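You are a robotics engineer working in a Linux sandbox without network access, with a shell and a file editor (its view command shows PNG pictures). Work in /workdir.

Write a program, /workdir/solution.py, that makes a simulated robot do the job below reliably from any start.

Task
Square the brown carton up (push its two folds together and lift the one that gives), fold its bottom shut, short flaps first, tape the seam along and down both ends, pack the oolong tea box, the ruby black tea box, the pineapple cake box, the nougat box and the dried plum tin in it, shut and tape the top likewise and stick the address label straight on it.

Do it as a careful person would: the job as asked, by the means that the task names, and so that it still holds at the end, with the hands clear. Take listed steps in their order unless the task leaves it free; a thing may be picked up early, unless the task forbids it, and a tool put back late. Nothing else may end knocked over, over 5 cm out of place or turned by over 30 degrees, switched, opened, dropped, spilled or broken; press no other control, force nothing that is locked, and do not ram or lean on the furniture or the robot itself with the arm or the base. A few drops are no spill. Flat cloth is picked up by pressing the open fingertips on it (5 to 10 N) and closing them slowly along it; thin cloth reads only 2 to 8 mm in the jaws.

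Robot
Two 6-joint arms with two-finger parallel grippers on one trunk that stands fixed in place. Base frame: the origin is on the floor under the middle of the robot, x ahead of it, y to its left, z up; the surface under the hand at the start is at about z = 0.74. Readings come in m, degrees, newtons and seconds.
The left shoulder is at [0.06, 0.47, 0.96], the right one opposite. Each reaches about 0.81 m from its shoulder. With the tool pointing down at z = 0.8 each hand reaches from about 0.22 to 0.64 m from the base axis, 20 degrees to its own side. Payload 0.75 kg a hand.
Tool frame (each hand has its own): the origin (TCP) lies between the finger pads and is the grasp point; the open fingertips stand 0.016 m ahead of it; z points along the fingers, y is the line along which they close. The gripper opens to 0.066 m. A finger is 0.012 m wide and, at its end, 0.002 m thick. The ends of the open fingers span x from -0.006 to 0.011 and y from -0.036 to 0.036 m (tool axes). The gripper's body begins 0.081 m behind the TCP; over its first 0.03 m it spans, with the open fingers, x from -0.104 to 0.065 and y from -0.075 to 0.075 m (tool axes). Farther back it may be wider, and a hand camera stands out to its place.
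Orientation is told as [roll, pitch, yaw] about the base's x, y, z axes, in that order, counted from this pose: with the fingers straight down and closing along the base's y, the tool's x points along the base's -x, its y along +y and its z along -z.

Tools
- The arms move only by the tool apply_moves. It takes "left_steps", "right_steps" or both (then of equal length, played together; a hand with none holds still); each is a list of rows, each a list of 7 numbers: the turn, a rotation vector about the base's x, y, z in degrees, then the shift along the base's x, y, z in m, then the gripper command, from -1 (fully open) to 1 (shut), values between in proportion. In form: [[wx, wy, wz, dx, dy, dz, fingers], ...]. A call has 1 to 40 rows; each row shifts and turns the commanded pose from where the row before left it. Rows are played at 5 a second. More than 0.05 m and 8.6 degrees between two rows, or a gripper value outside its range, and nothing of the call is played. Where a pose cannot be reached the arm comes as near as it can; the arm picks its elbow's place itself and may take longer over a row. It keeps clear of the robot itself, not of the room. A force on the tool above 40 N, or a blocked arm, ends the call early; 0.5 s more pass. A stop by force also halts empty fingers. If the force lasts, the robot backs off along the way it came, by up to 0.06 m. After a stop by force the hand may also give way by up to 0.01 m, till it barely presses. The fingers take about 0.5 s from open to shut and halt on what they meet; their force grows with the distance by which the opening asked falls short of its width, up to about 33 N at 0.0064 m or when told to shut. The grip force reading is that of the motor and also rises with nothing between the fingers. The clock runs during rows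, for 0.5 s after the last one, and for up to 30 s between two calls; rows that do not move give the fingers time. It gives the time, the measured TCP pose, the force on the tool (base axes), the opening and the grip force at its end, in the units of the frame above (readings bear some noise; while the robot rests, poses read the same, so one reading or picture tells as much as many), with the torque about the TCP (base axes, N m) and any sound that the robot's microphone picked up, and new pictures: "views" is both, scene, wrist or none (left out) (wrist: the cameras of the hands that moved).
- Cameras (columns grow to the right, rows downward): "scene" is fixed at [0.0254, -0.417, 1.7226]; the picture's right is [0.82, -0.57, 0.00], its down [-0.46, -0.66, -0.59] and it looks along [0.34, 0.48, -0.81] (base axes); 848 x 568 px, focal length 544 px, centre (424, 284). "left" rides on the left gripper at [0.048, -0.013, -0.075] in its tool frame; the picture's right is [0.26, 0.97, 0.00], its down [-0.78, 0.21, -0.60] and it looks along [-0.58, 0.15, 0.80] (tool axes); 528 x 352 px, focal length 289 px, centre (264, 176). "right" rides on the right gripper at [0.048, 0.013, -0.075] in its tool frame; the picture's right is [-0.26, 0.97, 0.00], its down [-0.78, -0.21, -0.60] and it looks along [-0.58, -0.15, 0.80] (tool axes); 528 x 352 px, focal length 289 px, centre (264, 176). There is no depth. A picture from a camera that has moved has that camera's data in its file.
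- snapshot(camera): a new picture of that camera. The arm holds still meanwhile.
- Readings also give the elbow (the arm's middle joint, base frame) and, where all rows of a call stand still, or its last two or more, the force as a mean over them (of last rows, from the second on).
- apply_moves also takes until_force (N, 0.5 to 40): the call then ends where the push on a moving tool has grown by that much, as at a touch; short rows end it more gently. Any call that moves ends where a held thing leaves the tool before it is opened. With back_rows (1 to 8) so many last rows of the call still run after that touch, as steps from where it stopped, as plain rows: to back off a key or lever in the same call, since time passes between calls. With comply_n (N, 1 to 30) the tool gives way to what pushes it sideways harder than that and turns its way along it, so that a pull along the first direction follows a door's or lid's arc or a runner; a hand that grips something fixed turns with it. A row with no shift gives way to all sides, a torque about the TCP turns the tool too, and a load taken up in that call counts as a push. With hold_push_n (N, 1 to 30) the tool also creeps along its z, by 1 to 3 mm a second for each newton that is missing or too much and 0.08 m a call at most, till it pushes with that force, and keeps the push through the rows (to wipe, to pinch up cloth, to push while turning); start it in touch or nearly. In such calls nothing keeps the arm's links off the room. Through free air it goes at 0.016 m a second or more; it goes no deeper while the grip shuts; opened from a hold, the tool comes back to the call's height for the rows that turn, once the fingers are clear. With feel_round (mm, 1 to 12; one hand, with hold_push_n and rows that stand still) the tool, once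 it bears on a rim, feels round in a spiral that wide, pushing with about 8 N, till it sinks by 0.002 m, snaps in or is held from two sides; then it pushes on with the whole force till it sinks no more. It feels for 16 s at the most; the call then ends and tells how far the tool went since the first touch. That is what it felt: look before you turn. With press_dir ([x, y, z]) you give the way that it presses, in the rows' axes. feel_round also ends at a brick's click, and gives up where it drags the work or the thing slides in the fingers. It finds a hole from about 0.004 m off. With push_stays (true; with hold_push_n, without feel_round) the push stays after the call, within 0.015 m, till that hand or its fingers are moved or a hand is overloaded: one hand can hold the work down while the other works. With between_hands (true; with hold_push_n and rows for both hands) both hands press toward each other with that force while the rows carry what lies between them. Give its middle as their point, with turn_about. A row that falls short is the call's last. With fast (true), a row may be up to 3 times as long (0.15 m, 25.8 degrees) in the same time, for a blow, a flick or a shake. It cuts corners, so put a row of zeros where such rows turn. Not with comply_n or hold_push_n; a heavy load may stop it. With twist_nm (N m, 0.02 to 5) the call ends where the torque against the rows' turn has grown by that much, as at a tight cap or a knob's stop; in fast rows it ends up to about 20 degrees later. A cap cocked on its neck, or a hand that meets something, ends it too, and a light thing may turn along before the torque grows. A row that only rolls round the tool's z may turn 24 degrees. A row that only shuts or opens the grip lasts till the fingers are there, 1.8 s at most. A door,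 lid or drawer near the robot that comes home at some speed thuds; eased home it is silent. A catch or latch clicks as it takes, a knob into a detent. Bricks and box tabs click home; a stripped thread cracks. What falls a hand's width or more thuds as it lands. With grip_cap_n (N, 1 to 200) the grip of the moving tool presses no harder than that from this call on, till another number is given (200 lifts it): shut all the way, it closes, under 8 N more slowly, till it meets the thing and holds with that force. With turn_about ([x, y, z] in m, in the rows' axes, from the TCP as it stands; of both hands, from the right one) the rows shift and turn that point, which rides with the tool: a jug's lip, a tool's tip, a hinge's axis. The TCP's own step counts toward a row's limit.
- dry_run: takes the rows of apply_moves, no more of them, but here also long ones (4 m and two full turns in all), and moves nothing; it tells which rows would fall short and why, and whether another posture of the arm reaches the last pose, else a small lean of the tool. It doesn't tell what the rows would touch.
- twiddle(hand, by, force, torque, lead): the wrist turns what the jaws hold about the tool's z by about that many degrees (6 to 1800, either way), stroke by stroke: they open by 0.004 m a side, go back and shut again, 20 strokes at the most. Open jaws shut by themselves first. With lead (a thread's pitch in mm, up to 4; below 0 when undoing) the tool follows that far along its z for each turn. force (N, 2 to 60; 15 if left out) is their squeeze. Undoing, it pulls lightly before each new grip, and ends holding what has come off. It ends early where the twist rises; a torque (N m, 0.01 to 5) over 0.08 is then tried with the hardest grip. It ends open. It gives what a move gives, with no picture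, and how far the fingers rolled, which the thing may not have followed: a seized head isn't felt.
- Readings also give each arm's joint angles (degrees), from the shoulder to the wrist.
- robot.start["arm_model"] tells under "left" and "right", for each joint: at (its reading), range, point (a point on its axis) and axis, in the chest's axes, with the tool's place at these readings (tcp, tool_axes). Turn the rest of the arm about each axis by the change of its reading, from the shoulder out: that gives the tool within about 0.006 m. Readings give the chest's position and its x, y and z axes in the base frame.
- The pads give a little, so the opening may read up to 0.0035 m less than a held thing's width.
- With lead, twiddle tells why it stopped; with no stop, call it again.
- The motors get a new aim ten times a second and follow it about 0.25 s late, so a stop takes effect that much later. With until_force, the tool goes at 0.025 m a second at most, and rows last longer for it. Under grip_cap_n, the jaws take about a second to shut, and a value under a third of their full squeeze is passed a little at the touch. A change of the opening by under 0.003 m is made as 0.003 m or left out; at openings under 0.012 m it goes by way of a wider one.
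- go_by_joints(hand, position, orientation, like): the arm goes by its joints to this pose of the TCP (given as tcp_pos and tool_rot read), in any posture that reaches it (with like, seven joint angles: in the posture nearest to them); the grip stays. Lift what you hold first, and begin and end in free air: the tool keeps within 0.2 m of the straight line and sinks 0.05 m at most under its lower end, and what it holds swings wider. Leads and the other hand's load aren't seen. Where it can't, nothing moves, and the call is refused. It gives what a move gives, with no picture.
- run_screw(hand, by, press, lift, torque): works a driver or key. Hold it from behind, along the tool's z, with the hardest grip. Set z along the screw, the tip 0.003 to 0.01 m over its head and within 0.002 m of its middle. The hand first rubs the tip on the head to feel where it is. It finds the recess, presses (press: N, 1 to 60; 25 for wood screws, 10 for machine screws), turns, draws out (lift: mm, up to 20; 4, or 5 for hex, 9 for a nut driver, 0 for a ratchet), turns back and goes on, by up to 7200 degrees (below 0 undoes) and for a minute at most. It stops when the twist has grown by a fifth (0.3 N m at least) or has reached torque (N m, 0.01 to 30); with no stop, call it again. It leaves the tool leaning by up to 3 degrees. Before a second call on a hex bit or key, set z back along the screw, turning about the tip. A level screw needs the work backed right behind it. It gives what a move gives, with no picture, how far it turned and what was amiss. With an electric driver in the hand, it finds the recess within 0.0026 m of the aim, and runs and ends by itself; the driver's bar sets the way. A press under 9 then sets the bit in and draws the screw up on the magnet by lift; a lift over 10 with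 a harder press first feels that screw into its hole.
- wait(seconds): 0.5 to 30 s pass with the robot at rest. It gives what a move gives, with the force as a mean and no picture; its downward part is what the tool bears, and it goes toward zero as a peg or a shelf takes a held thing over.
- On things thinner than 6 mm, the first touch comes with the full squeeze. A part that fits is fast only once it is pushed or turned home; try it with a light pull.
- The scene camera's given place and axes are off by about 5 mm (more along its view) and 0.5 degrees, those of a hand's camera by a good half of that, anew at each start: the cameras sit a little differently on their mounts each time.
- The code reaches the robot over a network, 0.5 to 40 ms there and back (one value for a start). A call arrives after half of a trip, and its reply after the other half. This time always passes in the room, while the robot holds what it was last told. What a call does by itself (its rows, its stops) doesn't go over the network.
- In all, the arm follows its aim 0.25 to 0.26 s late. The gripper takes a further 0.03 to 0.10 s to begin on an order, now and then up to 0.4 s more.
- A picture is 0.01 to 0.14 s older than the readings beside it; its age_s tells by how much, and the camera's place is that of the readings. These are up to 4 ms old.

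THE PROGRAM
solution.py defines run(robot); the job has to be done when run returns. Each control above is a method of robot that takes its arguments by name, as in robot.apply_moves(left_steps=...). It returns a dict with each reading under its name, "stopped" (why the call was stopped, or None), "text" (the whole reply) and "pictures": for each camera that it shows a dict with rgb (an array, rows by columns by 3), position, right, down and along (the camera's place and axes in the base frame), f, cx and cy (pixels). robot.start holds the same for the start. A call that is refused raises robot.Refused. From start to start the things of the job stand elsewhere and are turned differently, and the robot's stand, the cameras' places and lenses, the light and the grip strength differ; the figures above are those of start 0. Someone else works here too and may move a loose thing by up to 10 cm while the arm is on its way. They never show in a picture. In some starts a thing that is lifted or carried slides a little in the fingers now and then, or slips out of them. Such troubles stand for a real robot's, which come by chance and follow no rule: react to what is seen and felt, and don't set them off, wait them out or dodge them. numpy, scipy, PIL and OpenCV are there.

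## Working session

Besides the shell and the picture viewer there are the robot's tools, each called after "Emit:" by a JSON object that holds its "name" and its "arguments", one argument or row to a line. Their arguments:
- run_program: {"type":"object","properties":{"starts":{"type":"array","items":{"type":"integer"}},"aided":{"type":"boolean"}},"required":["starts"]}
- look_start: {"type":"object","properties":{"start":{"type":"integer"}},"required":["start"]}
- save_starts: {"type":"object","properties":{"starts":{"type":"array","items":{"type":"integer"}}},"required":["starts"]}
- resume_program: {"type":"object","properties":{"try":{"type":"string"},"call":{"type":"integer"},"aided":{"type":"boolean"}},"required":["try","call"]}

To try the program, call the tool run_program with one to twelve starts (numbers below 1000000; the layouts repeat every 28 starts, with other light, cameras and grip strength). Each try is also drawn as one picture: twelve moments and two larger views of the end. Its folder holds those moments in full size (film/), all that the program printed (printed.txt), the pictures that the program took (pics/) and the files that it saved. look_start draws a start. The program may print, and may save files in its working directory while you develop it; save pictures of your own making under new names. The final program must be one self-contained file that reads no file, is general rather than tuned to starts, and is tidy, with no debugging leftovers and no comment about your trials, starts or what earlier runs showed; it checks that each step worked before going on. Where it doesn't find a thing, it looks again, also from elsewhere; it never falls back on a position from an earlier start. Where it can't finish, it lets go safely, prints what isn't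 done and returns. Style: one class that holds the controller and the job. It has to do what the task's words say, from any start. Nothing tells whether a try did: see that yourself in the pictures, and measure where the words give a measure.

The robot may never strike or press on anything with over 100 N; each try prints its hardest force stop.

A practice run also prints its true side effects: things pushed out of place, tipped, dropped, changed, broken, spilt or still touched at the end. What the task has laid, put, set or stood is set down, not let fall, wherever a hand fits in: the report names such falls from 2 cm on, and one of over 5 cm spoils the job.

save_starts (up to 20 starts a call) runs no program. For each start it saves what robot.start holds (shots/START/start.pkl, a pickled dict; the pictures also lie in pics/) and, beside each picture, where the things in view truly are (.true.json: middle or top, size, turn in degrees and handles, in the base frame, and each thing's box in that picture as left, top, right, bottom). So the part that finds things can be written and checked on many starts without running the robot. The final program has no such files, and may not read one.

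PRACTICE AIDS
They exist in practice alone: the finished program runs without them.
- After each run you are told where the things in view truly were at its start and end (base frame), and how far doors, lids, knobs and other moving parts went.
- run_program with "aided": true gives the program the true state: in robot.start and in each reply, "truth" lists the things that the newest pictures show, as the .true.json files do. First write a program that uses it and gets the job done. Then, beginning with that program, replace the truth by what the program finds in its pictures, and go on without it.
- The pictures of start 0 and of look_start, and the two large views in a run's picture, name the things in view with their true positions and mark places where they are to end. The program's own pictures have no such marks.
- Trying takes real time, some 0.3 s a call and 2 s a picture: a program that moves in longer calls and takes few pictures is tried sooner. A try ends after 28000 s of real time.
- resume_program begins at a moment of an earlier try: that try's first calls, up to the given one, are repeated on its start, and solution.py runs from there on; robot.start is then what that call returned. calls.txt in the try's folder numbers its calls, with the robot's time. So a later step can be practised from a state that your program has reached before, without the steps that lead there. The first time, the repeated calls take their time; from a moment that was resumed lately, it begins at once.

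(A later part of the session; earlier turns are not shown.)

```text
truly, at the start (base frame, m): brown carton middle [0.47, 0.105, 0.742], turned -90.0 degrees; oolong tea box middle [0.563, 0.392, 0.766], turned -86.0 degrees; brown carton inside top [0.425, 0.105, 0.818], turned -90.0 degrees; ruby black tea box middle [0.569, 0.298, 0.766], turned -86.0 degrees; pineapple cake box middle [0.45, 0.384, 0.764], turned -86.0 degrees; nougat box middle [0.457, 0.291, 0.764], turned -86.0 degrees; dried plum tin middle [0.357, 0.331, 0.766], turned -86.0 degrees; address label middle [0.463, -0.428, 0.815], turned -103.0 degrees; brown carton back bottom flap middle [0.381, -0.045, 0.751], turned to 0.0 degrees (shut 90.0, open 0.0); brown carton back wall middle [0.47, -0.045, 0.751], turned to 178.0 degrees (shut 90.0, open 0.0); brown carton front bottom flap middle [0.381, 0.105, 0.742], turned to 0.0 degrees (shut 90.0, open 0.0); brown carton left bottom flap middle [0.385, 0.14, 0.748], turned to 0.0 degrees (shut 90.0, open 0.0); brown carton left wall middle [0.47, 0.14, 0.748], turned to 2.0 degrees (shut 90.0, open 0.0); brown carton back top flap middle [0.559, -0.045, 0.751], turned to 0.0 degrees (shut 90.0, open 0.0); brown carton front top flap middle [0.559, 0.105, 0.742], turned to 0.0 degrees (shut 90.0, open 0.0); white parts board middle [0.468, 0.338, 0.743], turned -86.0 degrees
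truly, at the end (base frame, m): brown carton middle [0.444, 0.043, 0.792], turned -88.0 degrees; address label middle [0.343, 0.038, 0.846], turned 2.0 degrees; brown carton back top flap middle [0.329, 0.044, 0.843], turned to 90.3 degrees (shut 90.0, open 0.0); brown carton left top flap middle [0.364, 0.116, 0.839], turned to 90.0 degrees (shut 90.0, open 0.0); brown carton left wall middle [0.364, 0.154, 0.792], turned to 91.8 degrees (shut 90.0, open 0.0); brown carton front top flap middle [0.406, 0.041, 0.843], turned to 89.5 degrees (shut 90.0, open 0.0); brown carton back wall middle [0.291, 0.043, 0.792], turned to 88.2 degrees (shut 90.0, open 0.0); brown carton right top flap middle [0.371, -0.031, 0.839], turned to 90.0 degrees (shut 90.0, open 0.0); white parts board middle [0.468, 0.338, 0.743], turned -86.0 degrees; red tape gun middle [0.469, -0.255, 0.769], turned 8.0 degrees
truly, parts that move: brown carton back bottom flap turns from 90 (shut) to 0 (open) degrees: 0 at the start, -6.9 to 90.3 on the way, 90 at the end; brown carton back wall turns from 90 (shut) to 0 (open) degrees: 178 at the start, 45 to 178 on the way, 88.2 at the end; brown carton front bottom flap turns from 90 (shut) to 0 (open) degrees: 0 at the start, -2.1 to 90.3 on the way, 90 at the end; brown carton left bottom flap turns from 90 (shut) to 0 (open) degrees: 0 at the start, -8.4 to 133.6 on the way, 89.7 at the end; brown carton left wall turns from 90 (shut) to 0 (open) degrees: 2 at the start, 2 to 135 on the way, 91.8 at the end; brown carton back top flap turns from 90 (shut) to 0 (open) degrees: 0 at the start, -103.4 to 90.3 on the way, 90.3 at the end; brown carton front top flap turns from 90 (shut) to 0 (open) degrees: 0 at the start, -96.9 to 89.9 on the way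, 89.5 at the end; brown carton right bottom flap turns from 90 (shut) to 0 (open) degrees: -0 at the start, -8.9 to 133.7 on the way, 89.7 at the end

start 175: the program ran to its end; ended at 435 s after 370 calls; force stops 0; side effects: parcel gun is still touched; picture: runs/108_start175/film.png
truly, at the start (base frame, m): brown carton middle [0.47, 0.105, 0.742], turned -90.0 degrees; oolong tea box middle [0.536, 0.389, 0.766], turned -92.0 degrees; brown carton inside top [0.425, 0.105, 0.818], turned -90.0 degrees; ruby black tea box middle [0.533, 0.295, 0.766], turned -92.0 degrees; pineapple cake box middle [0.423, 0.392, 0.764], turned -92.0 degrees; nougat box middle [0.42, 0.298, 0.764], turned -92.0 degrees; dried plum tin middle [0.325, 0.348, 0.766], turned -92.0 degrees; address label middle [0.404, -0.437, 0.815], turned -81.0 degrees; brown carton back bottom flap middle [0.381, -0.045, 0.751], turned to 0.0 degrees (shut 90.0, open 0.0); brown carton right bottom flap middle [0.385, -0.08, 0.744], turned to -0.0 degrees (shut 90.0, open 0.0); brown carton back wall middle [0.47, -0.045, 0.751], turned to 178.0 degrees (shut 90.0, open 0.0); brown carton front bottom flap middle [0.381, 0.105, 0.742], turned to 0.0 degrees (shut 90.0, open 0.0); brown carton right wall middle [0.47, -0.08, 0.744], turned to 2.0 degrees (shut 90.0, open 0.0); brown carton left bottom flap middle [0.385, 0.14, 0.748], turned to 0.0 degrees (shut 90.0, open 0.0); brown carton left wall middle [0.47, 0.14, 0.748], turned to 2.0 degrees (shut 90.0, open 0.0); brown carton back top flap middle [0.559, -0.045, 0.751], turned to 0.0 degrees (shut 90.0, open 0.0)
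truly, at the end (base frame, m): brown carton middle [0.248, -0.126, 0.866], turned -132.0 degrees; oolong tea box middle [0.536, 0.389, 0.766], turned -92.0 degrees; brown carton inside top [0.306, -0.177, 0.911], turned -132.0 degrees; ruby black tea box middle [0.533, 0.295, 0.766], turned -92.0 degrees; pineapple cake box middle [0.423, 0.392, 0.764], turned -92.0 degrees; nougat box middle [0.42, 0.298, 0.764], turned -92.0 degrees; dried plum tin middle [0.325, 0.348, 0.766], turned -92.0 degrees; address label middle [0.404, -0.437, 0.815], turned -81.0 degrees; red tape gun middle [0.181, -0.27, 1.377], turned 67.0 degrees; brown carton front bottom flap middle [0.277, -0.152, 0.917], turned to 90.3 degrees (shut 90.0, open 0.0); brown carton left bottom flap middle [0.358, -0.121, 0.913], turned to 89.9 degrees (shut 90.0, open 0.0); brown carton left wall middle [0.382, -0.091, 0.866], turned to 92.3 degrees (shut 90.0, open 0.0); brown carton back bottom flap middle [0.339, -0.198, 0.917], turned to 90.2 degrees (shut 90.0, open 0.0); brown carton right bottom flap middle [0.258, -0.229, 0.913], turned to 89.9 degrees (shut 90.0, open 0.0); brown carton front top flap middle [0.249, -0.127, 0.778], turned to 0.6 degrees (shut 90.0, open 0.0); brown carton right wall middle [0.234, -0.259, 0.866], turned to 92.3 degrees (shut 90.0, open 0.0)
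truly, parts that move: brown carton back bottom flap turns from 90 (shut) to 0 (open) degrees: 0 at the start, -8.5 to 90.3 on the way, 90.2 at the end; brown carton right bottom flap turns from 90 (shut) to 0 (open) degrees: -0 at the start, -3.1 to 133.3 on the way, 89.9 at the end; brown carton back wall turns from 90 (shut) to 0 (open) degrees: 178 at the start, 45 to 178 on the way, 87.7 at the end; brown carton front bottom flap turns from 90 (shut) to 0 (open) degrees: 0 at the start, -0.7 to 90.3 on the way, 90.3 at the end; brown carton right wall turns from 90 (shut) to 0 (open) degrees: 2 at the start, 2 to 135 on the way, 92.3 at the end; brown carton left bottom flap turns from 90 (shut) to 0 (open) degrees: 0 at the start, -5.8 to 134.2 on the way, 89.9 at the end; brown carton left wall turns from 90 (shut) to 0 (open) degrees: 2 at the start, 2 to 135 on the way, 92.3 at the end; brown carton back top flap turns from 90 (shut) to 0 (open) degrees: 0 at the start, 0 to 2.8 on the way, 0.5 at the end

start 176: the program ran to its end; ended at 1150 s after 864 calls; force stops 4, the hardest at 47 N; side effects: parcel label is still touched; parcel back top is still touched; picture: runs/108_start176/film.png
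truly, at the start (base frame, m): brown carton middle [0.42, 0.155, 0.742], turned -90.0 degrees; oolong tea box middle [0.516, 0.434, 0.766], turned -99.0 degrees; brown carton inside top [0.375, 0.155, 0.818], turned -90.0 degrees; ruby black tea box middle [0.502, 0.341, 0.766], turned -99.0 degrees; pineapple cake box middle [0.404, 0.451, 0.764], turned -99.0 degrees; nougat box middle [0.39, 0.358, 0.764], turned -99.0 degrees; dried plum tin middle [0.301, 0.419, 0.766], turned -99.0 degrees; address label middle [0.356, -0.391, 0.815], turned -87.0 degrees; brown carton back bottom flap middle [0.331, 0.005, 0.751], turned to 0.0 degrees (shut 90.0, open 0.0); brown carton back wall middle [0.42, 0.005, 0.751], turned to 178.0 degrees (shut 90.0, open 0.0); brown carton front bottom flap middle [0.331, 0.155, 0.742], turned to 0.0 degrees (shut 90.0, open 0.0); brown carton left bottom flap middle [0.335, 0.19, 0.748], turned to 0.0 degrees (shut 90.0, open 0.0); brown carton left wall middle [0.42, 0.19, 0.748], turned to 2.0 degrees (shut 90.0, open 0.0); brown carton back top flap middle [0.509, 0.005, 0.751], turned to 0.0 degrees (shut 90.0, open 0.0); brown carton front top flap middle [0.509, 0.155, 0.742], turned to 0.0 degrees (shut 90.0, open 0.0); red tape gun middle [0.436, -0.204, 0.769], turned 6.0 degrees
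truly, at the end (base frame, m): brown carton middle [0.424, 0.045, 0.792], turned -88.0 degrees; address label middle [0.353, 0.044, 0.846], turned 2.0 degrees; brown carton left top flap middle [0.343, 0.118, 0.839], turned to 90.0 degrees (shut 90.0, open 0.0); brown carton right top flap middle [0.352, -0.029, 0.839], turned to 90.0 degrees (shut 90.0, open 0.0); brown carton front top flap middle [0.386, 0.044, 0.843], turned to 89.9 degrees (shut 90.0, open 0.0); brown carton back top flap middle [0.309, 0.046, 0.843], turned to 90.3 degrees (shut 90.0, open 0.0); brown carton left wall middle [0.343, 0.157, 0.792], turned to 91.8 degrees (shut 90.0, open 0.0); brown carton back wall middle [0.271, 0.044, 0.792], turned to 88.2 degrees (shut 90.0, open 0.0); red tape gun middle [0.431, -0.195, 0.769], turned 10.0 degrees; white parts board middle [0.412, 0.402, 0.743], turned -99.0 degrees; label feeder middle [0.382, -0.39, 0.777], turned -87.0 degrees; leaflet middle [0.764, -0.031, 0.873], turned -95.0 degrees
truly, parts that move: brown carton back bottom flap turns from 90 (shut) to 0 (open) degrees: 0 at the start, -6.1 to 90.3 on the way, 90 at the end; brown carton back wall turns from 90 (shut) to 0 (open) degrees: 178 at the start, 45 to 178 on the way, 88.2 at the end; brown carton front bottom flap turns from 90 (shut) to 0 (open) degrees: 0 at the start, -0.7 to 90.3 on the way, 90 at the end; brown carton left bottom flap turns from 90 (shut) to 0 (open) degrees: 0 at the start, 0 to 134.3 on the way, 89.7 at the end; brown carton left wall turns from 90 (shut) to 0 (open) degrees: 2 at the start, 2 to 135 on the way, 91.8 at the end; brown carton back top flap turns from 90 (shut) to 0 (open) degrees: 0 at the start, -104.2 to 90.3 on the way, 90.3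 at the end; brown carton front top flap turns from 90 (shut) to 0 (open) degrees: 0 at the start, -95.4 to 90.2 on the way, 89.9 at the end; brown carton left top flap turns from 90 (shut) to 0 (open) degrees: 0 at the start, -99.6 to 134.1 on the way, 90 at the end

start 178: the program ran to its end; ended at 843 s after 547 calls; force stops 0; side effects: none; picture: runs/108_start178/film.png
truly, at the start (base frame, m): brown carton middle [0.47, 0.105, 0.742], turned -90.0 degrees; oolong tea box middle [0.572, 0.408, 0.766], turned -93.0 degrees; brown carton inside top [0.425, 0.105, 0.818], turned -90.0 degrees; ruby black tea box middle [0.567, 0.314, 0.766], turned -93.0 degrees; pineapple cake box middle [0.459, 0.414, 0.764], turned -93.0 degrees; nougat box middle [0.454, 0.32, 0.764], turned -93.0 degrees; dried plum tin middle [0.36, 0.371, 0.766], turned -93.0 degrees; address label middle [0.479, -0.425, 0.815], turned -87.0 degrees; brown carton back bottom flap middle [0.381, -0.045, 0.751], turned to 0.0 degrees (shut 90.0, open 0.0); brown carton right bottom flap middle [0.385, -0.08, 0.744], turned to -0.0 degrees (shut 90.0, open 0.0); brown carton back wall middle [0.47, -0.045, 0.751], turned to 178.0 degrees (shut 90.0, open 0.0); brown carton front bottom flap middle [0.381, 0.105, 0.742], turned to 0.0 degrees (shut 90.0, open 0.0); brown carton left bottom flap middle [0.385, 0.14, 0.748], turned to 0.0 degrees (shut 90.0, open 0.0); brown carton back top flap middle [0.559, -0.045, 0.751], turned to 0.0 degrees (shut 90.0, open 0.0); brown carton left wall middle [0.47, 0.14, 0.748], turned to 2.0 degrees (shut 90.0, open 0.0); red tape gun middle [0.47, -0.26, 0.769], turned 10.0 degrees
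truly, at the end (base frame, m): brown carton middle [0.297, 0.018, 0.742], turned -88.0 degrees; oolong tea box middle [0.572, 0.408, 0.766], turned -93.0 degrees; brown carton inside top [0.252, 0.016, 0.818], turned -88.0 degrees; ruby black tea box middle [0.567, 0.314, 0.766], turned -93.0 degrees; pineapple cake box middle [0.459, 0.414, 0.764], turned -93.0 degrees; nougat box middle [0.454, 0.32, 0.764], turned -93.0 degrees; dried plum tin middle [0.36, 0.371, 0.766], turned -93.0 degrees; address label middle [0.479, -0.425, 0.815], turned -87.0 degrees; brown carton left wall middle [0.292, 0.133, 0.819], turned to 92.3 degrees (shut 90.0, open 0.0); brown carton left top flap middle [0.377, 0.135, 0.819], turned to 1.3 degrees (shut 90.0, open 0.0); brown carton back wall middle [0.297, 0.024, 0.895], turned to 87.7 degrees (shut 90.0, open 0.0); brown carton right top flap middle [0.386, -0.086, 0.818], turned to 1.4 degrees (shut 90.0, open 0.0); brown carton back top flap middle [0.385, 0.028, 0.894], turned to 1.4 degrees (shut 90.0, open 0.0); red tape gun middle [0.461, -0.248, 0.769], turned 16.0 degrees; brown carton right wall middle [0.302, -0.091, 0.819], turned to 92.3 degrees (shut 90.0, open 0.0); brown carton back bottom flap middle [0.246, 0.022, 0.857], turned to 90.0 degrees (shut 90.0, open 0.0)
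truly, parts that move: brown carton back bottom flap turns from 90 (shut) to 0 (open) degrees: 0 at the start, -7.7 to 90.3 on the way, 90 at the end; brown carton right bottom flap turns from 90 (shut) to 0 (open) degrees: -0 at the start, -4.5 to 133.6 on the way, 89.7 at the end; brown carton back wall turns from 90 (shut) to 0 (open) degrees: 178 at the start, 45 to 178 on the way, 87.7 at the end; brown carton front bottom flap turns from 90 (shut) to 0 (open) degrees: 0 at the start, -0.7 to 90.3 on the way, 90 at the end; brown carton left bottom flap turns from 90 (shut) to 0 (open) degrees: 0 at the start, -5.7 to 133.7 on the way, 89.7 at the end; brown carton back top flap turns from 90 (shut) to 0 (open) degrees: 0 at the start, -0.3 to 3.5 on the way, 1.4 at the end; brown carton left wall turns from 90 (shut) to 0 (open) degrees: 2 at the start, 2 to 135 on the way, 92.3 at the end; brown carton right wall turns from 90 (shut) to 0 (open) degrees: 2 at the start, 2 to 135 on the way, 92.3 at the end

start 180: the program ran to its end; ended at 1092 s after 798 calls; force stops 0; side effects: ruby black tea box was let fall 3 cm into its place; picture: runs/108_start180/film.png
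truly, at the start (base frame, m): brown carton middle [0.52, 0.155, 0.742], turned -90.0 degrees; oolong tea box middle [0.606, 0.439, 0.766], turned -93.0 degrees; brown carton inside top [0.475, 0.155, 0.818], turned -90.0 degrees; ruby black tea box middle [0.601, 0.345, 0.766], turned -93.0 degrees; pineapple cake box middle [0.493, 0.446, 0.764], turned -93.0 degrees; nougat box middle [0.488, 0.352, 0.764], turned -93.0 degrees; dried plum tin middle [0.394, 0.404, 0.766], turned -93.0 degrees; address label middle [0.534, -0.393, 0.815], turned -83.0 degrees; brown carton back bottom flap middle [0.431, 0.005, 0.751], turned to 0.0 degrees (shut 90.0, open 0.0); brown carton front bottom flap middle [0.431, 0.155, 0.742], turned to 0.0 degrees (shut 90.0, open 0.0); brown carton left bottom flap middle [0.435, 0.19, 0.748], turned to 0.0 degrees (shut 90.0, open 0.0); white parts board middle [0.506, 0.398, 0.743], turned -93.0 degrees; brown carton back wall middle [0.52, 0.005, 0.751], turned to 178.0 degrees (shut 90.0, open 0.0); brown carton left wall middle [0.52, 0.19, 0.748], turned to 2.0 degrees (shut 90.0, open 0.0); brown carton back top flap middle [0.609, 0.005, 0.751], turned to 0.0 degrees (shut 90.0, open 0.0); red tape gun middle [0.51, -0.214, 0.769], turned 7.0 degrees
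truly, at the end (base frame, m): brown carton middle [0.463, 0.04, 0.792], turned -90.0 degrees; address label middle [0.368, 0.034, 0.845], turned 1.0 degrees; brown carton right top flap middle [0.387, -0.033, 0.839], turned to 90.0 degrees (shut 90.0, open 0.0); brown carton left top flap middle [0.386, 0.114, 0.839], turned to 90.0 degrees (shut 90.0, open 0.0); brown carton back top flap middle [0.348, 0.041, 0.843], turned to 90.3 degrees (shut 90.0, open 0.0); brown carton right wall middle [0.387, -0.072, 0.792], turned to 90.3 degrees (shut 90.0, open 0.0); brown carton front top flap middle [0.425, 0.04, 0.843], turned to 90.1 degrees (shut 90.0, open 0.0); brown carton left wall middle [0.386, 0.152, 0.792], turned to 90.3 degrees (shut 90.0, open 0.0); brown carton back wall middle [0.31, 0.04, 0.792], turned to 89.7 degrees (shut 90.0, open 0.0); red tape gun middle [0.498, -0.203, 0.769], turned 13.0 degrees
truly, parts that move: brown carton back bottom flap turns from 90 (shut) to 0 (open) degrees: 0 at the start, -8.9 to 90.3 on the way, 90 at the end; brown carton front bottom flap turns from 90 (shut) to 0 (open) degrees: 0 at the start, -0.2 to 90.3 on the way, 90 at the end; brown carton left bottom flap turns from 90 (shut) to 0 (open) degrees: 0 at the start, -6 to 133.8 on the way, 89.7 at the end; brown carton back wall turns from 90 (shut) to 0 (open) degrees: 178 at the start, 45 to 178 on the way, 89.7 at the end; brown carton left wall turns from 90 (shut) to 0 (open) degrees: 2 at the start, 2 to 135 on the way, 90.3 at the end; brown carton back top flap turns from 90 (shut) to 0 (open) degrees: 0 at the start, -97.2 to 90.3 on the way, 90.3 at the end; brown carton right bottom flap turns from 90 (shut) to 0 (open) degrees: -0 at the start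, -1.8 to 129.6 on the way, 89.7 at the end; brown carton left top flap turns from 90 (shut) to 0 (open) degrees: 0 at the start, -96.5 to 133.9 on the way, 90 at the end

start 183: the program ran to its end; ended at 1059 s after 794 calls; force stops 4, the hardest at 46 N; side effects: parcel label is still touched; parcel back top is still touched; parcel front top is still touched; picture: runs/108_start183/film.png
truly, at the start (base frame, m): brown carton middle [0.42, 0.055, 0.742], turned -90.0 degrees; oolong tea box middle [0.497, 0.377, 0.766], turned -84.0 degrees; brown carton inside top [0.375, 0.055, 0.818], turned -90.0 degrees; ruby black tea box middle [0.506, 0.284, 0.766], turned -84.0 degrees; pineapple cake box middle [0.385, 0.366, 0.764], turned -84.0 degrees; nougat box middle [0.394, 0.273, 0.764], turned -84.0 degrees; dried plum tin middle [0.293, 0.31, 0.766], turned -84.0 degrees; address label middle [0.382, -0.48, 0.815], turned -98.0 degrees; brown carton back bottom flap middle [0.331, -0.095, 0.751], turned to 0.0 degrees (shut 90.0, open 0.0); brown carton front bottom flap middle [0.331, 0.055, 0.742], turned to 0.0 degrees (shut 90.0, open 0.0); brown carton back wall middle [0.42, -0.095, 0.751], turned to 178.0 degrees (shut 90.0, open 0.0); brown carton left bottom flap middle [0.335, 0.09, 0.748], turned to 0.0 degrees (shut 90.0, open 0.0); brown carton left wall middle [0.42, 0.09, 0.748], turned to 2.0 degrees (shut 90.0, open 0.0); brown carton right wall middle [0.42, -0.13, 0.744], turned to 2.0 degrees (shut 90.0, open 0.0); brown carton back top flap middle [0.509, -0.095, 0.751], turned to 0.0 degrees (shut 90.0, open 0.0); brown carton front top flap middle [0.509, 0.055, 0.742], turned to 0.0 degrees (shut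 90.0, open 0.0)
truly, at the end (base frame, m): brown carton middle [0.44, 0.044, 0.792], turned -88.0 degrees; address label middle [0.342, 0.041, 0.849], turned 1.0 degrees; brown carton back top flap middle [0.324, 0.045, 0.843], turned to 90.3 degrees (shut 90.0, open 0.0); brown carton left top flap middle [0.359, 0.117, 0.839], turned to 90.0 degrees (shut 90.0, open 0.0); brown carton left wall middle [0.358, 0.156, 0.792], turned to 91.8 degrees (shut 90.0, open 0.0); brown carton front top flap middle [0.401, 0.043, 0.843], turned to 89.8 degrees (shut 90.0, open 0.0); brown carton back wall middle [0.286, 0.043, 0.792], turned to 88.2 degrees (shut 90.0, open 0.0); brown carton right top flap middle [0.367, -0.03, 0.839], turned to 90.0 degrees (shut 90.0, open 0.0); brown carton right wall middle [0.367, -0.068, 0.792], turned to 91.8 degrees (shut 90.0, open 0.0); white parts board middle [0.404, 0.321, 0.743], turned -84.0 degrees; red tape gun middle [0.443, -0.299, 0.769], turned 14.0 degrees
truly, parts that move: brown carton back bottom flap turns from 90 (shut) to 0 (open) degrees: 0 at the start, -6.5 to 90.3 on the way, 90 at the end; brown carton front bottom flap turns from 90 (shut) to 0 (open) degrees: 0 at the start, -2 to 90.3 on the way, 90 at the end; brown carton back wall turns from 90 (shut) to 0 (open) degrees: 178 at the start, 45 to 178 on the way, 88.2 at the end; brown carton left bottom flap turns from 90 (shut) to 0 (open) degrees: 0 at the start, -0.7 to 134 on the way, 89.7 at the end; brown carton left wall turns from 90 (shut) to 0 (open) degrees: 2 at the start, 2 to 135 on the way, 91.8 at the end; brown carton right wall turns from 90 (shut) to 0 (open) degrees: 2 at the start, 2 to 135 on the way, 91.8 at the end; brown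 carton back top flap turns from 90 (shut) to 0 (open) degrees: 0 at the start, -105.3 to 90.3 on the way, 90.3 at the end; brown carton front top flap turns from 90 (shut) to 0 (open) degrees: 0 at the start, -97 to 90.3 on the way, 89.8 at the end

start 186: the program ran to its end; ended at 728 s after 522 calls; force stops 0; side effects: none; picture: runs/108_start186/film.png
truly, at the start (base frame, m): brown carton middle [0.42, 0.055, 0.742], turned -90.0 degrees; oolong tea box middle [0.522, 0.368, 0.766], turned -100.0 degrees; brown carton inside top [0.375, 0.055, 0.818], turned -90.0 degrees; ruby black tea box middle [0.507, 0.275, 0.766], turned -100.0 degrees; pineapple cake box middle [0.411, 0.387, 0.764], turned -100.0 degrees; nougat box middle [0.395, 0.294, 0.764], turned -100.0 degrees; dried plum tin middle [0.307, 0.357, 0.766], turned -100.0 degrees; address label middle [0.375, -0.485, 0.815], turned -79.0 degrees; brown carton back bottom flap middle [0.331, -0.095, 0.751], turned to 0.0 degrees (shut 90.0, open 0.0); brown carton front bottom flap middle [0.331, 0.055, 0.742], turned to 0.0 degrees (shut 90.0, open 0.0); brown carton back wall middle [0.42, -0.095, 0.751], turned to 178.0 degrees (shut 90.0, open 0.0); brown carton left bottom flap middle [0.335, 0.09, 0.748], turned to 0.0 degrees (shut 90.0, open 0.0); brown carton left wall middle [0.42, 0.09, 0.748], turned to 2.0 degrees (shut 90.0, open 0.0); brown carton back top flap middle [0.509, -0.095, 0.751], turned to 0.0 degrees (shut 90.0, open 0.0); brown carton front top flap middle [0.509, 0.055, 0.742], turned to 0.0 degrees (shut 90.0, open 0.0); brown carton left top flap middle [0.505, 0.09, 0.748], turned to 0.0 degrees (shut 90.0, open 0.0)
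truly, at the end (base frame, m): brown carton middle [0.441, -0.006, 0.792], turned -91.0 degrees; oolong tea box middle [0.398, -0.062, 0.766], turned -180.0 degrees; brown carton inside top [0.365, -0.006, 0.748], turned -91.0 degrees; ruby black tea box middle [0.403, 0.043, 0.766], turned -1.0 degrees; pineapple cake box middle [0.411, 0.387, 0.764], turned -100.0 degrees; nougat box middle [0.395, 0.294, 0.764], turned -100.0 degrees; dried plum tin middle [0.307, 0.357, 0.766], turned -100.0 degrees; address label middle [0.375, -0.485, 0.815], turned -79.0 degrees; brown carton right top flap middle [0.362, -0.145, 0.862], turned to -54.1 degrees (shut 90.0, open 0.0); brown carton back top flap middle [0.255, 0.002, 0.863], turned to -58.6 degrees (shut 90.0, open 0.0); brown carton right wall middle [0.363, -0.114, 0.792], turned to 92.3 degrees (shut 90.0, open 0.0); brown carton left top flap middle [0.367, 0.14, 0.862], turned to -53.9 degrees (shut 90.0, open 0.0); brown carton front top flap middle [0.471, -0.007, 0.867], turned to -50.9 degrees (shut 90.0, open 0.0); white parts board middle [0.418, 0.338, 0.743], turned -100.0 degrees; red tape gun middle [0.415, -0.298, 0.769], turned 12.0 degrees; brown carton back wall middle [0.288, 0.002, 0.792], turned to 87.7 degrees (shut 90.0, open 0.0)
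truly, parts that move: brown carton back bottom flap turns from 90 (shut) to 0 (open) degrees: 0 at the start, -9.5 to 90.3 on the way, 90.1 at the end; brown carton front bottom flap turns from 90 (shut) to 0 (open) degrees: 0 at the start, -2.6 to 90.3 on the way, 90.1 at the end; brown carton back wall turns from 90 (shut) to 0 (open) degrees: 178 at the start, 45 to 178 on the way, 87.7 at the end; brown carton left bottom flap turns from 90 (shut) to 0 (open) degrees: 0 at the start, 0 to 133.6 on the way, 89.8 at the end; brown carton left wall turns from 90 (shut) to 0 (open) degrees: 2 at the start, 2 to 135 on the way, 92.3 at the end; brown carton back top flap turns from 90 (shut) to 0 (open) degrees: 0 at the start, -109.2 to 2.6 on the way, -58.6 at the end; brown carton front top flap turns from 90 (shut) to 0 (open) degrees: 0 at the start, -95.5 to 1.4 on the way, -50.9 at the end; brown carton left top flap turns from 90 (shut) to 0 (open) degrees: 0 at the start, -101.1 to 0 on the way, -53.9 at the end

start 190: the program ran to its end; ended at 1104 s after 797 calls; force stops 4, the hardest at 47 N; side effects: parcel label is still touched; parcel back top is still touched; parcel front top is still touched; picture: runs/108_start190/film.png
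truly, at the start (base frame, m): brown carton middle [0.47, 0.155, 0.742], turned -90.0 degrees; oolong tea box middle [0.557, 0.474, 0.766], turned -94.0 degrees; brown carton inside top [0.425, 0.155, 0.818], turned -90.0 degrees; ruby black tea box middle [0.551, 0.38, 0.766], turned -94.0 degrees; pineapple cake box middle [0.444, 0.482, 0.764], turned -94.0 degrees; nougat box middle [0.438, 0.388, 0.764], turned -94.0 degrees; dried plum tin middle [0.344, 0.441, 0.766], turned -94.0 degrees; address label middle [0.453, -0.374, 0.815], turned -96.0 degrees; brown carton back bottom flap middle [0.381, 0.005, 0.751], turned to 0.0 degrees (shut 90.0, open 0.0); brown carton right bottom flap middle [0.385, -0.03, 0.744], turned to -0.0 degrees (shut 90.0, open 0.0); brown carton front bottom flap middle [0.381, 0.155, 0.742], turned to 0.0 degrees (shut 90.0, open 0.0); brown carton back wall middle [0.47, 0.005, 0.751], turned to 178.0 degrees (shut 90.0, open 0.0); brown carton left bottom flap middle [0.385, 0.19, 0.748], turned to 0.0 degrees (shut 90.0, open 0.0); brown carton right wall middle [0.47, -0.03, 0.744], turned to 2.0 degrees (shut 90.0, open 0.0); brown carton left wall middle [0.47, 0.19, 0.748], turned to 2.0 degrees (shut 90.0, open 0.0); brown carton back top flap middle [0.559, 0.005, 0.751], turned to 0.0 degrees (shut 90.0, open 0.0)
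truly, at the end (base frame, m): brown carton middle [0.46, 0.044, 0.792], turned -89.0 degrees; address label middle [0.361, 0.045, 0.849], turned 1.0 degrees; brown carton back top flap middle [0.345, 0.047, 0.843], turned to 90.3 degrees (shut 90.0, open 0.0); brown carton left top flap middle [0.38, 0.119, 0.839], turned to 90.0 degrees (shut 90.0, open 0.0); brown carton left wall middle [0.38, 0.157, 0.792], turned to 92.0 degrees (shut 90.0, open 0.0); brown carton front top flap middle [0.422, 0.043, 0.843], turned to 89.9 degrees (shut 90.0, open 0.0); brown carton back wall middle [0.306, 0.046, 0.792], turned to 88.0 degrees (shut 90.0, open 0.0); brown carton right top flap middle [0.386, -0.029, 0.839], turned to 90.0 degrees (shut 90.0, open 0.0); brown carton right wall middle [0.386, -0.067, 0.792], turned to 92.0 degrees (shut 90.0, open 0.0); red tape gun middle [0.482, -0.187, 0.769], turned 8.0 degrees; white parts board middle [0.456, 0.434, 0.743], turned -94.0 degrees
truly, parts that move: brown carton back bottom flap turns from 90 (shut) to 0 (open) degrees: 0 at the start, -7.6 to 90.3 on the way, 90 at the end; brown carton right bottom flap turns from 90 (shut) to 0 (open) degrees: -0 at the start, -1.5 to 133.3 on the way, 89.7 at the end; brown carton front bottom flap turns from 90 (shut) to 0 (open) degrees: 0 at the start, -0.7 to 90.3 on the way, 90 at the end; brown carton back wall turns from 90 (shut) to 0 (open) degrees: 178 at the start, 45 to 178 on the way, 88 at the end; brown carton left bottom flap turns from 90 (shut) to 0 (open) degrees: 0 at the start, -5.7 to 133.7 on the way, 89.7 at the end; brown carton right wall turns from 90 (shut) to 0 (open) degrees: 2 at the start, 2 to 135 on the way, 92 at the end; brown carton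 left wall turns from 90 (shut) to 0 (open) degrees: 2 at the start, 2 to 135 on the way, 92 at the end; brown carton back top flap turns from 90 (shut) to 0 (open) degrees: 0 at the start, -107.1 to 90.3 on the way, 90.3 at the end

start 194: the program ran to its end; ended at 1420 s after 927 calls; force stops 4, the hardest at 45 N; side effects: parcel label is still touched; parcel back top is still touched; picture: runs/108_start194/film.png
truly, at the start (base frame, m): brown carton middle [0.47, 0.205, 0.742], turned -90.0 degrees; oolong tea box middle [0.585, 0.496, 0.766], turned -91.0 degrees; brown carton inside top [0.425, 0.205, 0.818], turned -90.0 degrees; ruby black tea box middle [0.583, 0.402, 0.766], turned -91.0 degrees; pineapple cake box middle [0.472, 0.498, 0.764], turned -91.0 degrees; nougat box middle [0.47, 0.404, 0.764], turned -91.0 degrees; dried plum tin middle [0.374, 0.453, 0.766], turned -91.0 degrees; address label middle [0.454, -0.32, 0.815], turned -90.0 degrees; brown carton back bottom flap middle [0.381, 0.055, 0.751], turned to 0.0 degrees (shut 90.0, open 0.0); brown carton back wall middle [0.47, 0.055, 0.751], turned to 178.0 degrees (shut 90.0, open 0.0); brown carton front bottom flap middle [0.381, 0.205, 0.742], turned to 0.0 degrees (shut 90.0, open 0.0); brown carton left bottom flap middle [0.385, 0.24, 0.748], turned to 0.0 degrees (shut 90.0, open 0.0); brown carton back top flap middle [0.559, 0.055, 0.751], turned to 0.0 degrees (shut 90.0, open 0.0); brown carton left wall middle [0.47, 0.24, 0.748], turned to 2.0 degrees (shut 90.0, open 0.0); red tape gun middle [0.497, -0.153, 0.769], turned 3.0 degrees; brown carton front top flap middle [0.559, 0.205, 0.742], turned to 0.0 degrees (shut 90.0, open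 0.0)
truly, at the end (base frame, m): pineapple cake box middle [0.472, 0.498, 0.764], turned -91.0 degrees; address label middle [0.346, 0.063, 0.845], turned 3.0 degrees; brown carton back top flap middle [0.334, 0.067, 0.843], turned to 90.3 degrees (shut 90.0, open 0.0); brown carton left top flap middle [0.37, 0.139, 0.839], turned to 90.0 degrees (shut 90.0, open 0.0); brown carton right top flap middle [0.376, -0.009, 0.839], turned to 90.0 degrees (shut 90.0, open 0.0); brown carton left wall middle [0.37, 0.177, 0.792], turned to 91.9 degrees (shut 90.0, open 0.0); brown carton front top flap middle [0.412, 0.064, 0.843], turned to 89.9 degrees (shut 90.0, open 0.0); brown carton back wall middle [0.296, 0.065, 0.792], turned to 88.1 degrees (shut 90.0, open 0.0); red tape gun middle [0.492, -0.146, 0.769], turned 8.0 degrees; white parts board middle [0.486, 0.451, 0.743], turned -91.0 degrees; label feeder middle [0.48, -0.32, 0.777], turned -90.0 degrees; leaflet middle [0.816, 0.142, 0.873], turned -90.0 degrees
truly, parts that move: brown carton back bottom flap turns from 90 (shut) to 0 (open) degrees: 0 at the start, -7.7 to 90.2 on the way, 90 at the end; brown carton back wall turns from 90 (shut) to 0 (open) degrees: 178 at the start, 45 to 178 on the way, 88.1 at the end; brown carton front bottom flap turns from 90 (shut) to 0 (open) degrees: 0 at the start, -1.3 to 90.3 on the way, 90 at the end; brown carton left bottom flap turns from 90 (shut) to 0 (open) degrees: 0 at the start, -7 to 133.8 on the way, 89.7 at the end; brown carton back top flap turns from 90 (shut) to 0 (open) degrees: 0 at the start, -101.5 to 90.3 on the way, 90.3 at the end; brown carton left wall turns from 90 (shut) to 0 (open) degrees: 2 at the start, 2 to 135 on the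 way, 91.9 at the end; brown carton front top flap turns from 90 (shut) to 0 (open) degrees: 0 at the start, -95.3 to 90.1 on the way, 89.9 at the end; brown carton left top flap turns from 90 (shut) to 0 (open) degrees: 0 at the start, -98.9 to 133.2 on the way, 90 at the end
```

```bash
cd /workdir; for d in runs/108_*; do echo "== $d"; grep -E "FAILED|^#|   taped" $d/out.txt | sed -E 's/; the commanded pose.*//; s/\(the readings.*//' | awk '/^#   line/{printf " %s",$0;next}{printf "\n%s",$0}' | uniq | grep -v "taped ####### ########################### " | cut -c1-200 | head -7; done
```

```text
== runs/108_start168

# trying again: stopped in row 23 (right hand): the force on the tool passed its limit at 43 N  #   line [1742, 1722, 1711, 666, 697]
# trying again: stopped in row 23 (right hand): the force on the tool passed its limit at 47 N  #   line [1742, 1722, 1711, 666, 697]
# trying again: stopped in row 23 (right hand): the force on the tool passed its limit at 42 N  #   line [1742, 1722, 1711, 666, 697]
FAILED labelled Trouble('stopped in row 22 (right hand): the force on the tool passed its limit at 45 N 
== runs/108_start169

# trying again: the right hand cannot reach #   line [1742, 1448, 1406, 1385, 1314, 664]
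# trying again: the right hand cannot reach #   line [1742, 1254, 1296, 1283, 664]
# trying again: the right hand cannot reach #   line [1742, 1443, 1742, 1254, 1296, 1283, 664]
# trying again: the right hand cannot reach #   line [1742, 1254, 1296, 1283, 664]
# trying again: the right hand cannot reach #   line [1742, 1443, 1742, 1254, 1296, 1283, 664]
# trying again: the right hand cannot reach #   line [1742, 1254, 1296, 1283, 664]
== runs/108_start171

   taped ...#### ########################... .......
# trying again: the fingers missed the nougat box #   line [1742, 1610, 1559]
# trying again: stopped in row 22 (right hand): the force on the tool passed its limit at 47 N  #   line [1742, 1722, 1711, 666, 697]
# trying again: stopped in row 22 (right hand): the force on the tool passed its limit at 45 N  #   line [1742, 1722, 1711, 666, 697]
# trying again: stopped in row 23 (right hand): the force on the tool passed its limit at 44 N  #   line [1742, 1722, 1711, 666, 697]
FAILED labelled Trouble('stopped in row 23 (right hand): the force on the tool passed its limit at 42 N 
== runs/108_start173

# trying again: the right hand cannot reach #   line [1742, 1450, 1377, 1341, 1307, 664]
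# trying again: stopped in row 22 (right hand): the force on the tool passed its limit at 49 N  #   line [1742, 1722, 1711, 666, 697]
# trying again: stopped in row 22 (right hand): the force on the tool passed its limit at 46 N  #   line [1742, 1722, 1711, 666, 697]
FAILED labelled Trouble('stopped in row 22 (right hand): the force on the tool passed its limit at 45 N 
== runs/108_start175

   taped ....... ..##############........... .......
# trying again: the right hand cannot reach #   line [1742, 1448, 1397, 1244, 869, 1238, 664]
# trying again: the right hand cannot reach #   line [1742, 1254, 1296, 1281, 1376, 1314, 664]
# trying again: the right hand cannot reach #   line [1742, 1443, 1742, 1254, 1296, 1281, 1376, 1314, 664]
# trying again: the right hand cannot reach #   line [1742, 1254, 1296, 1281, 1376, 1314, 664]
# trying again: the right hand cannot reach #   line [1742, 1443, 1742, 1254, 1296, 1281, 1376, 1314, 664]
== runs/108_start176

   taped ...#### ################........... .......
# trying again: stopped in row 23 (right hand): the force on the tool passed its limit at 42 N  #   line [1742, 1722, 1711, 666, 697]
# trying again: stopped in row 23 (right hand): the force on the tool passed its limit at 47 N  #   line [1742, 1722, 1711, 666, 697]
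# trying again: stopped in row 23 (right hand): the force on the tool passed its limit at 42 N  #   line [1742, 1722, 1711, 666, 697]
FAILED labelled Trouble('stopped in row 13 (right hand): the force on the tool passed its limit at 47 N 
== runs/108_start178

# trying again: the carton did not give #   line [1742, 1037]
# trying again: the carton is not to be seen #   line [1742, 1492, 921, 875]
FAILED turned Trouble('the carton is not to be seen') line [1742, 1492, 921, 875]
== runs/108_start180

== runs/108_start183

# trying again: stopped in row 1 (right hand): the force on the tool passed its limit at 40 N  #   line [1742, 1722, 1712, 666, 697]
# trying again: stopped in row 23 (right hand): the force on the tool passed its limit at 46 N  #   line [1742, 1722, 1711, 666, 697]
# trying again: stopped in row 22 (right hand): the force on the tool passed its limit at 45 N  #   line [1742, 1722, 1711, 666, 697]
FAILED labelled Trouble('stopped in row 23 (right hand): the force on the tool passed its limit at 42 N 
== runs/108_start186

# trying again: the carton did not give #   line [1742, 1037]
# trying again: the left hand cannot reach #   line [1742, 1610, 1552, 881, 664]
# trying again: the left hand cannot reach #   line [1742, 1610, 1552, 1541, 775, 664]
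FAILED pineapple Trouble('the left hand cannot reach') line [1742, 1610, 1552, 1541, 775, 664]
== runs/108_start190

# trying again: stopped in row 23 (right hand): the force on the tool passed its limit at 44 N  #   line [1742, 1722, 1711, 666, 697]
# trying again: stopped in row 23 (right hand): the force on the tool passed its limit at 40 N  #   line [1742, 1722, 1711, 666, 697]
# trying again: stopped in row 22 (right hand): the force on the tool passed its limit at 44 N  #   line [1742, 1722, 1711, 666, 697]
FAILED labelled Trouble('stopped in row 22 (right hand): the force on the tool passed its limit at 47 N 
== runs/108_start194

# trying again: the pineapple cake box is not to be seen #   line [1742, 1607, 1602]
FAILED pineapple Doubt('the pineapple cake box is not to be seen') line [1742, 1607, 1602] #   line [1742, 1607, 1602] #   line [1742, 1607, 1602]
# trying again: stopped in row 13 (right hand): the force on the tool passed its limit at 43 N  #   line [1742, 1722, 1711, 666, 697]
# trying again: stopped in row 22 (right hand): the force on the tool passed its limit at 45 N  #   line [1742, 1722, 1711, 666, 697]
# trying again: stopped in row 14 (right hand): the force on the tool passed its limit at 41 N  #   line [1742, 1722, 1711, 666, 697]
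FAILED labelled Trouble('stopped in row 14 (right hand): the force on the tool passed its limit at 41 N 
```

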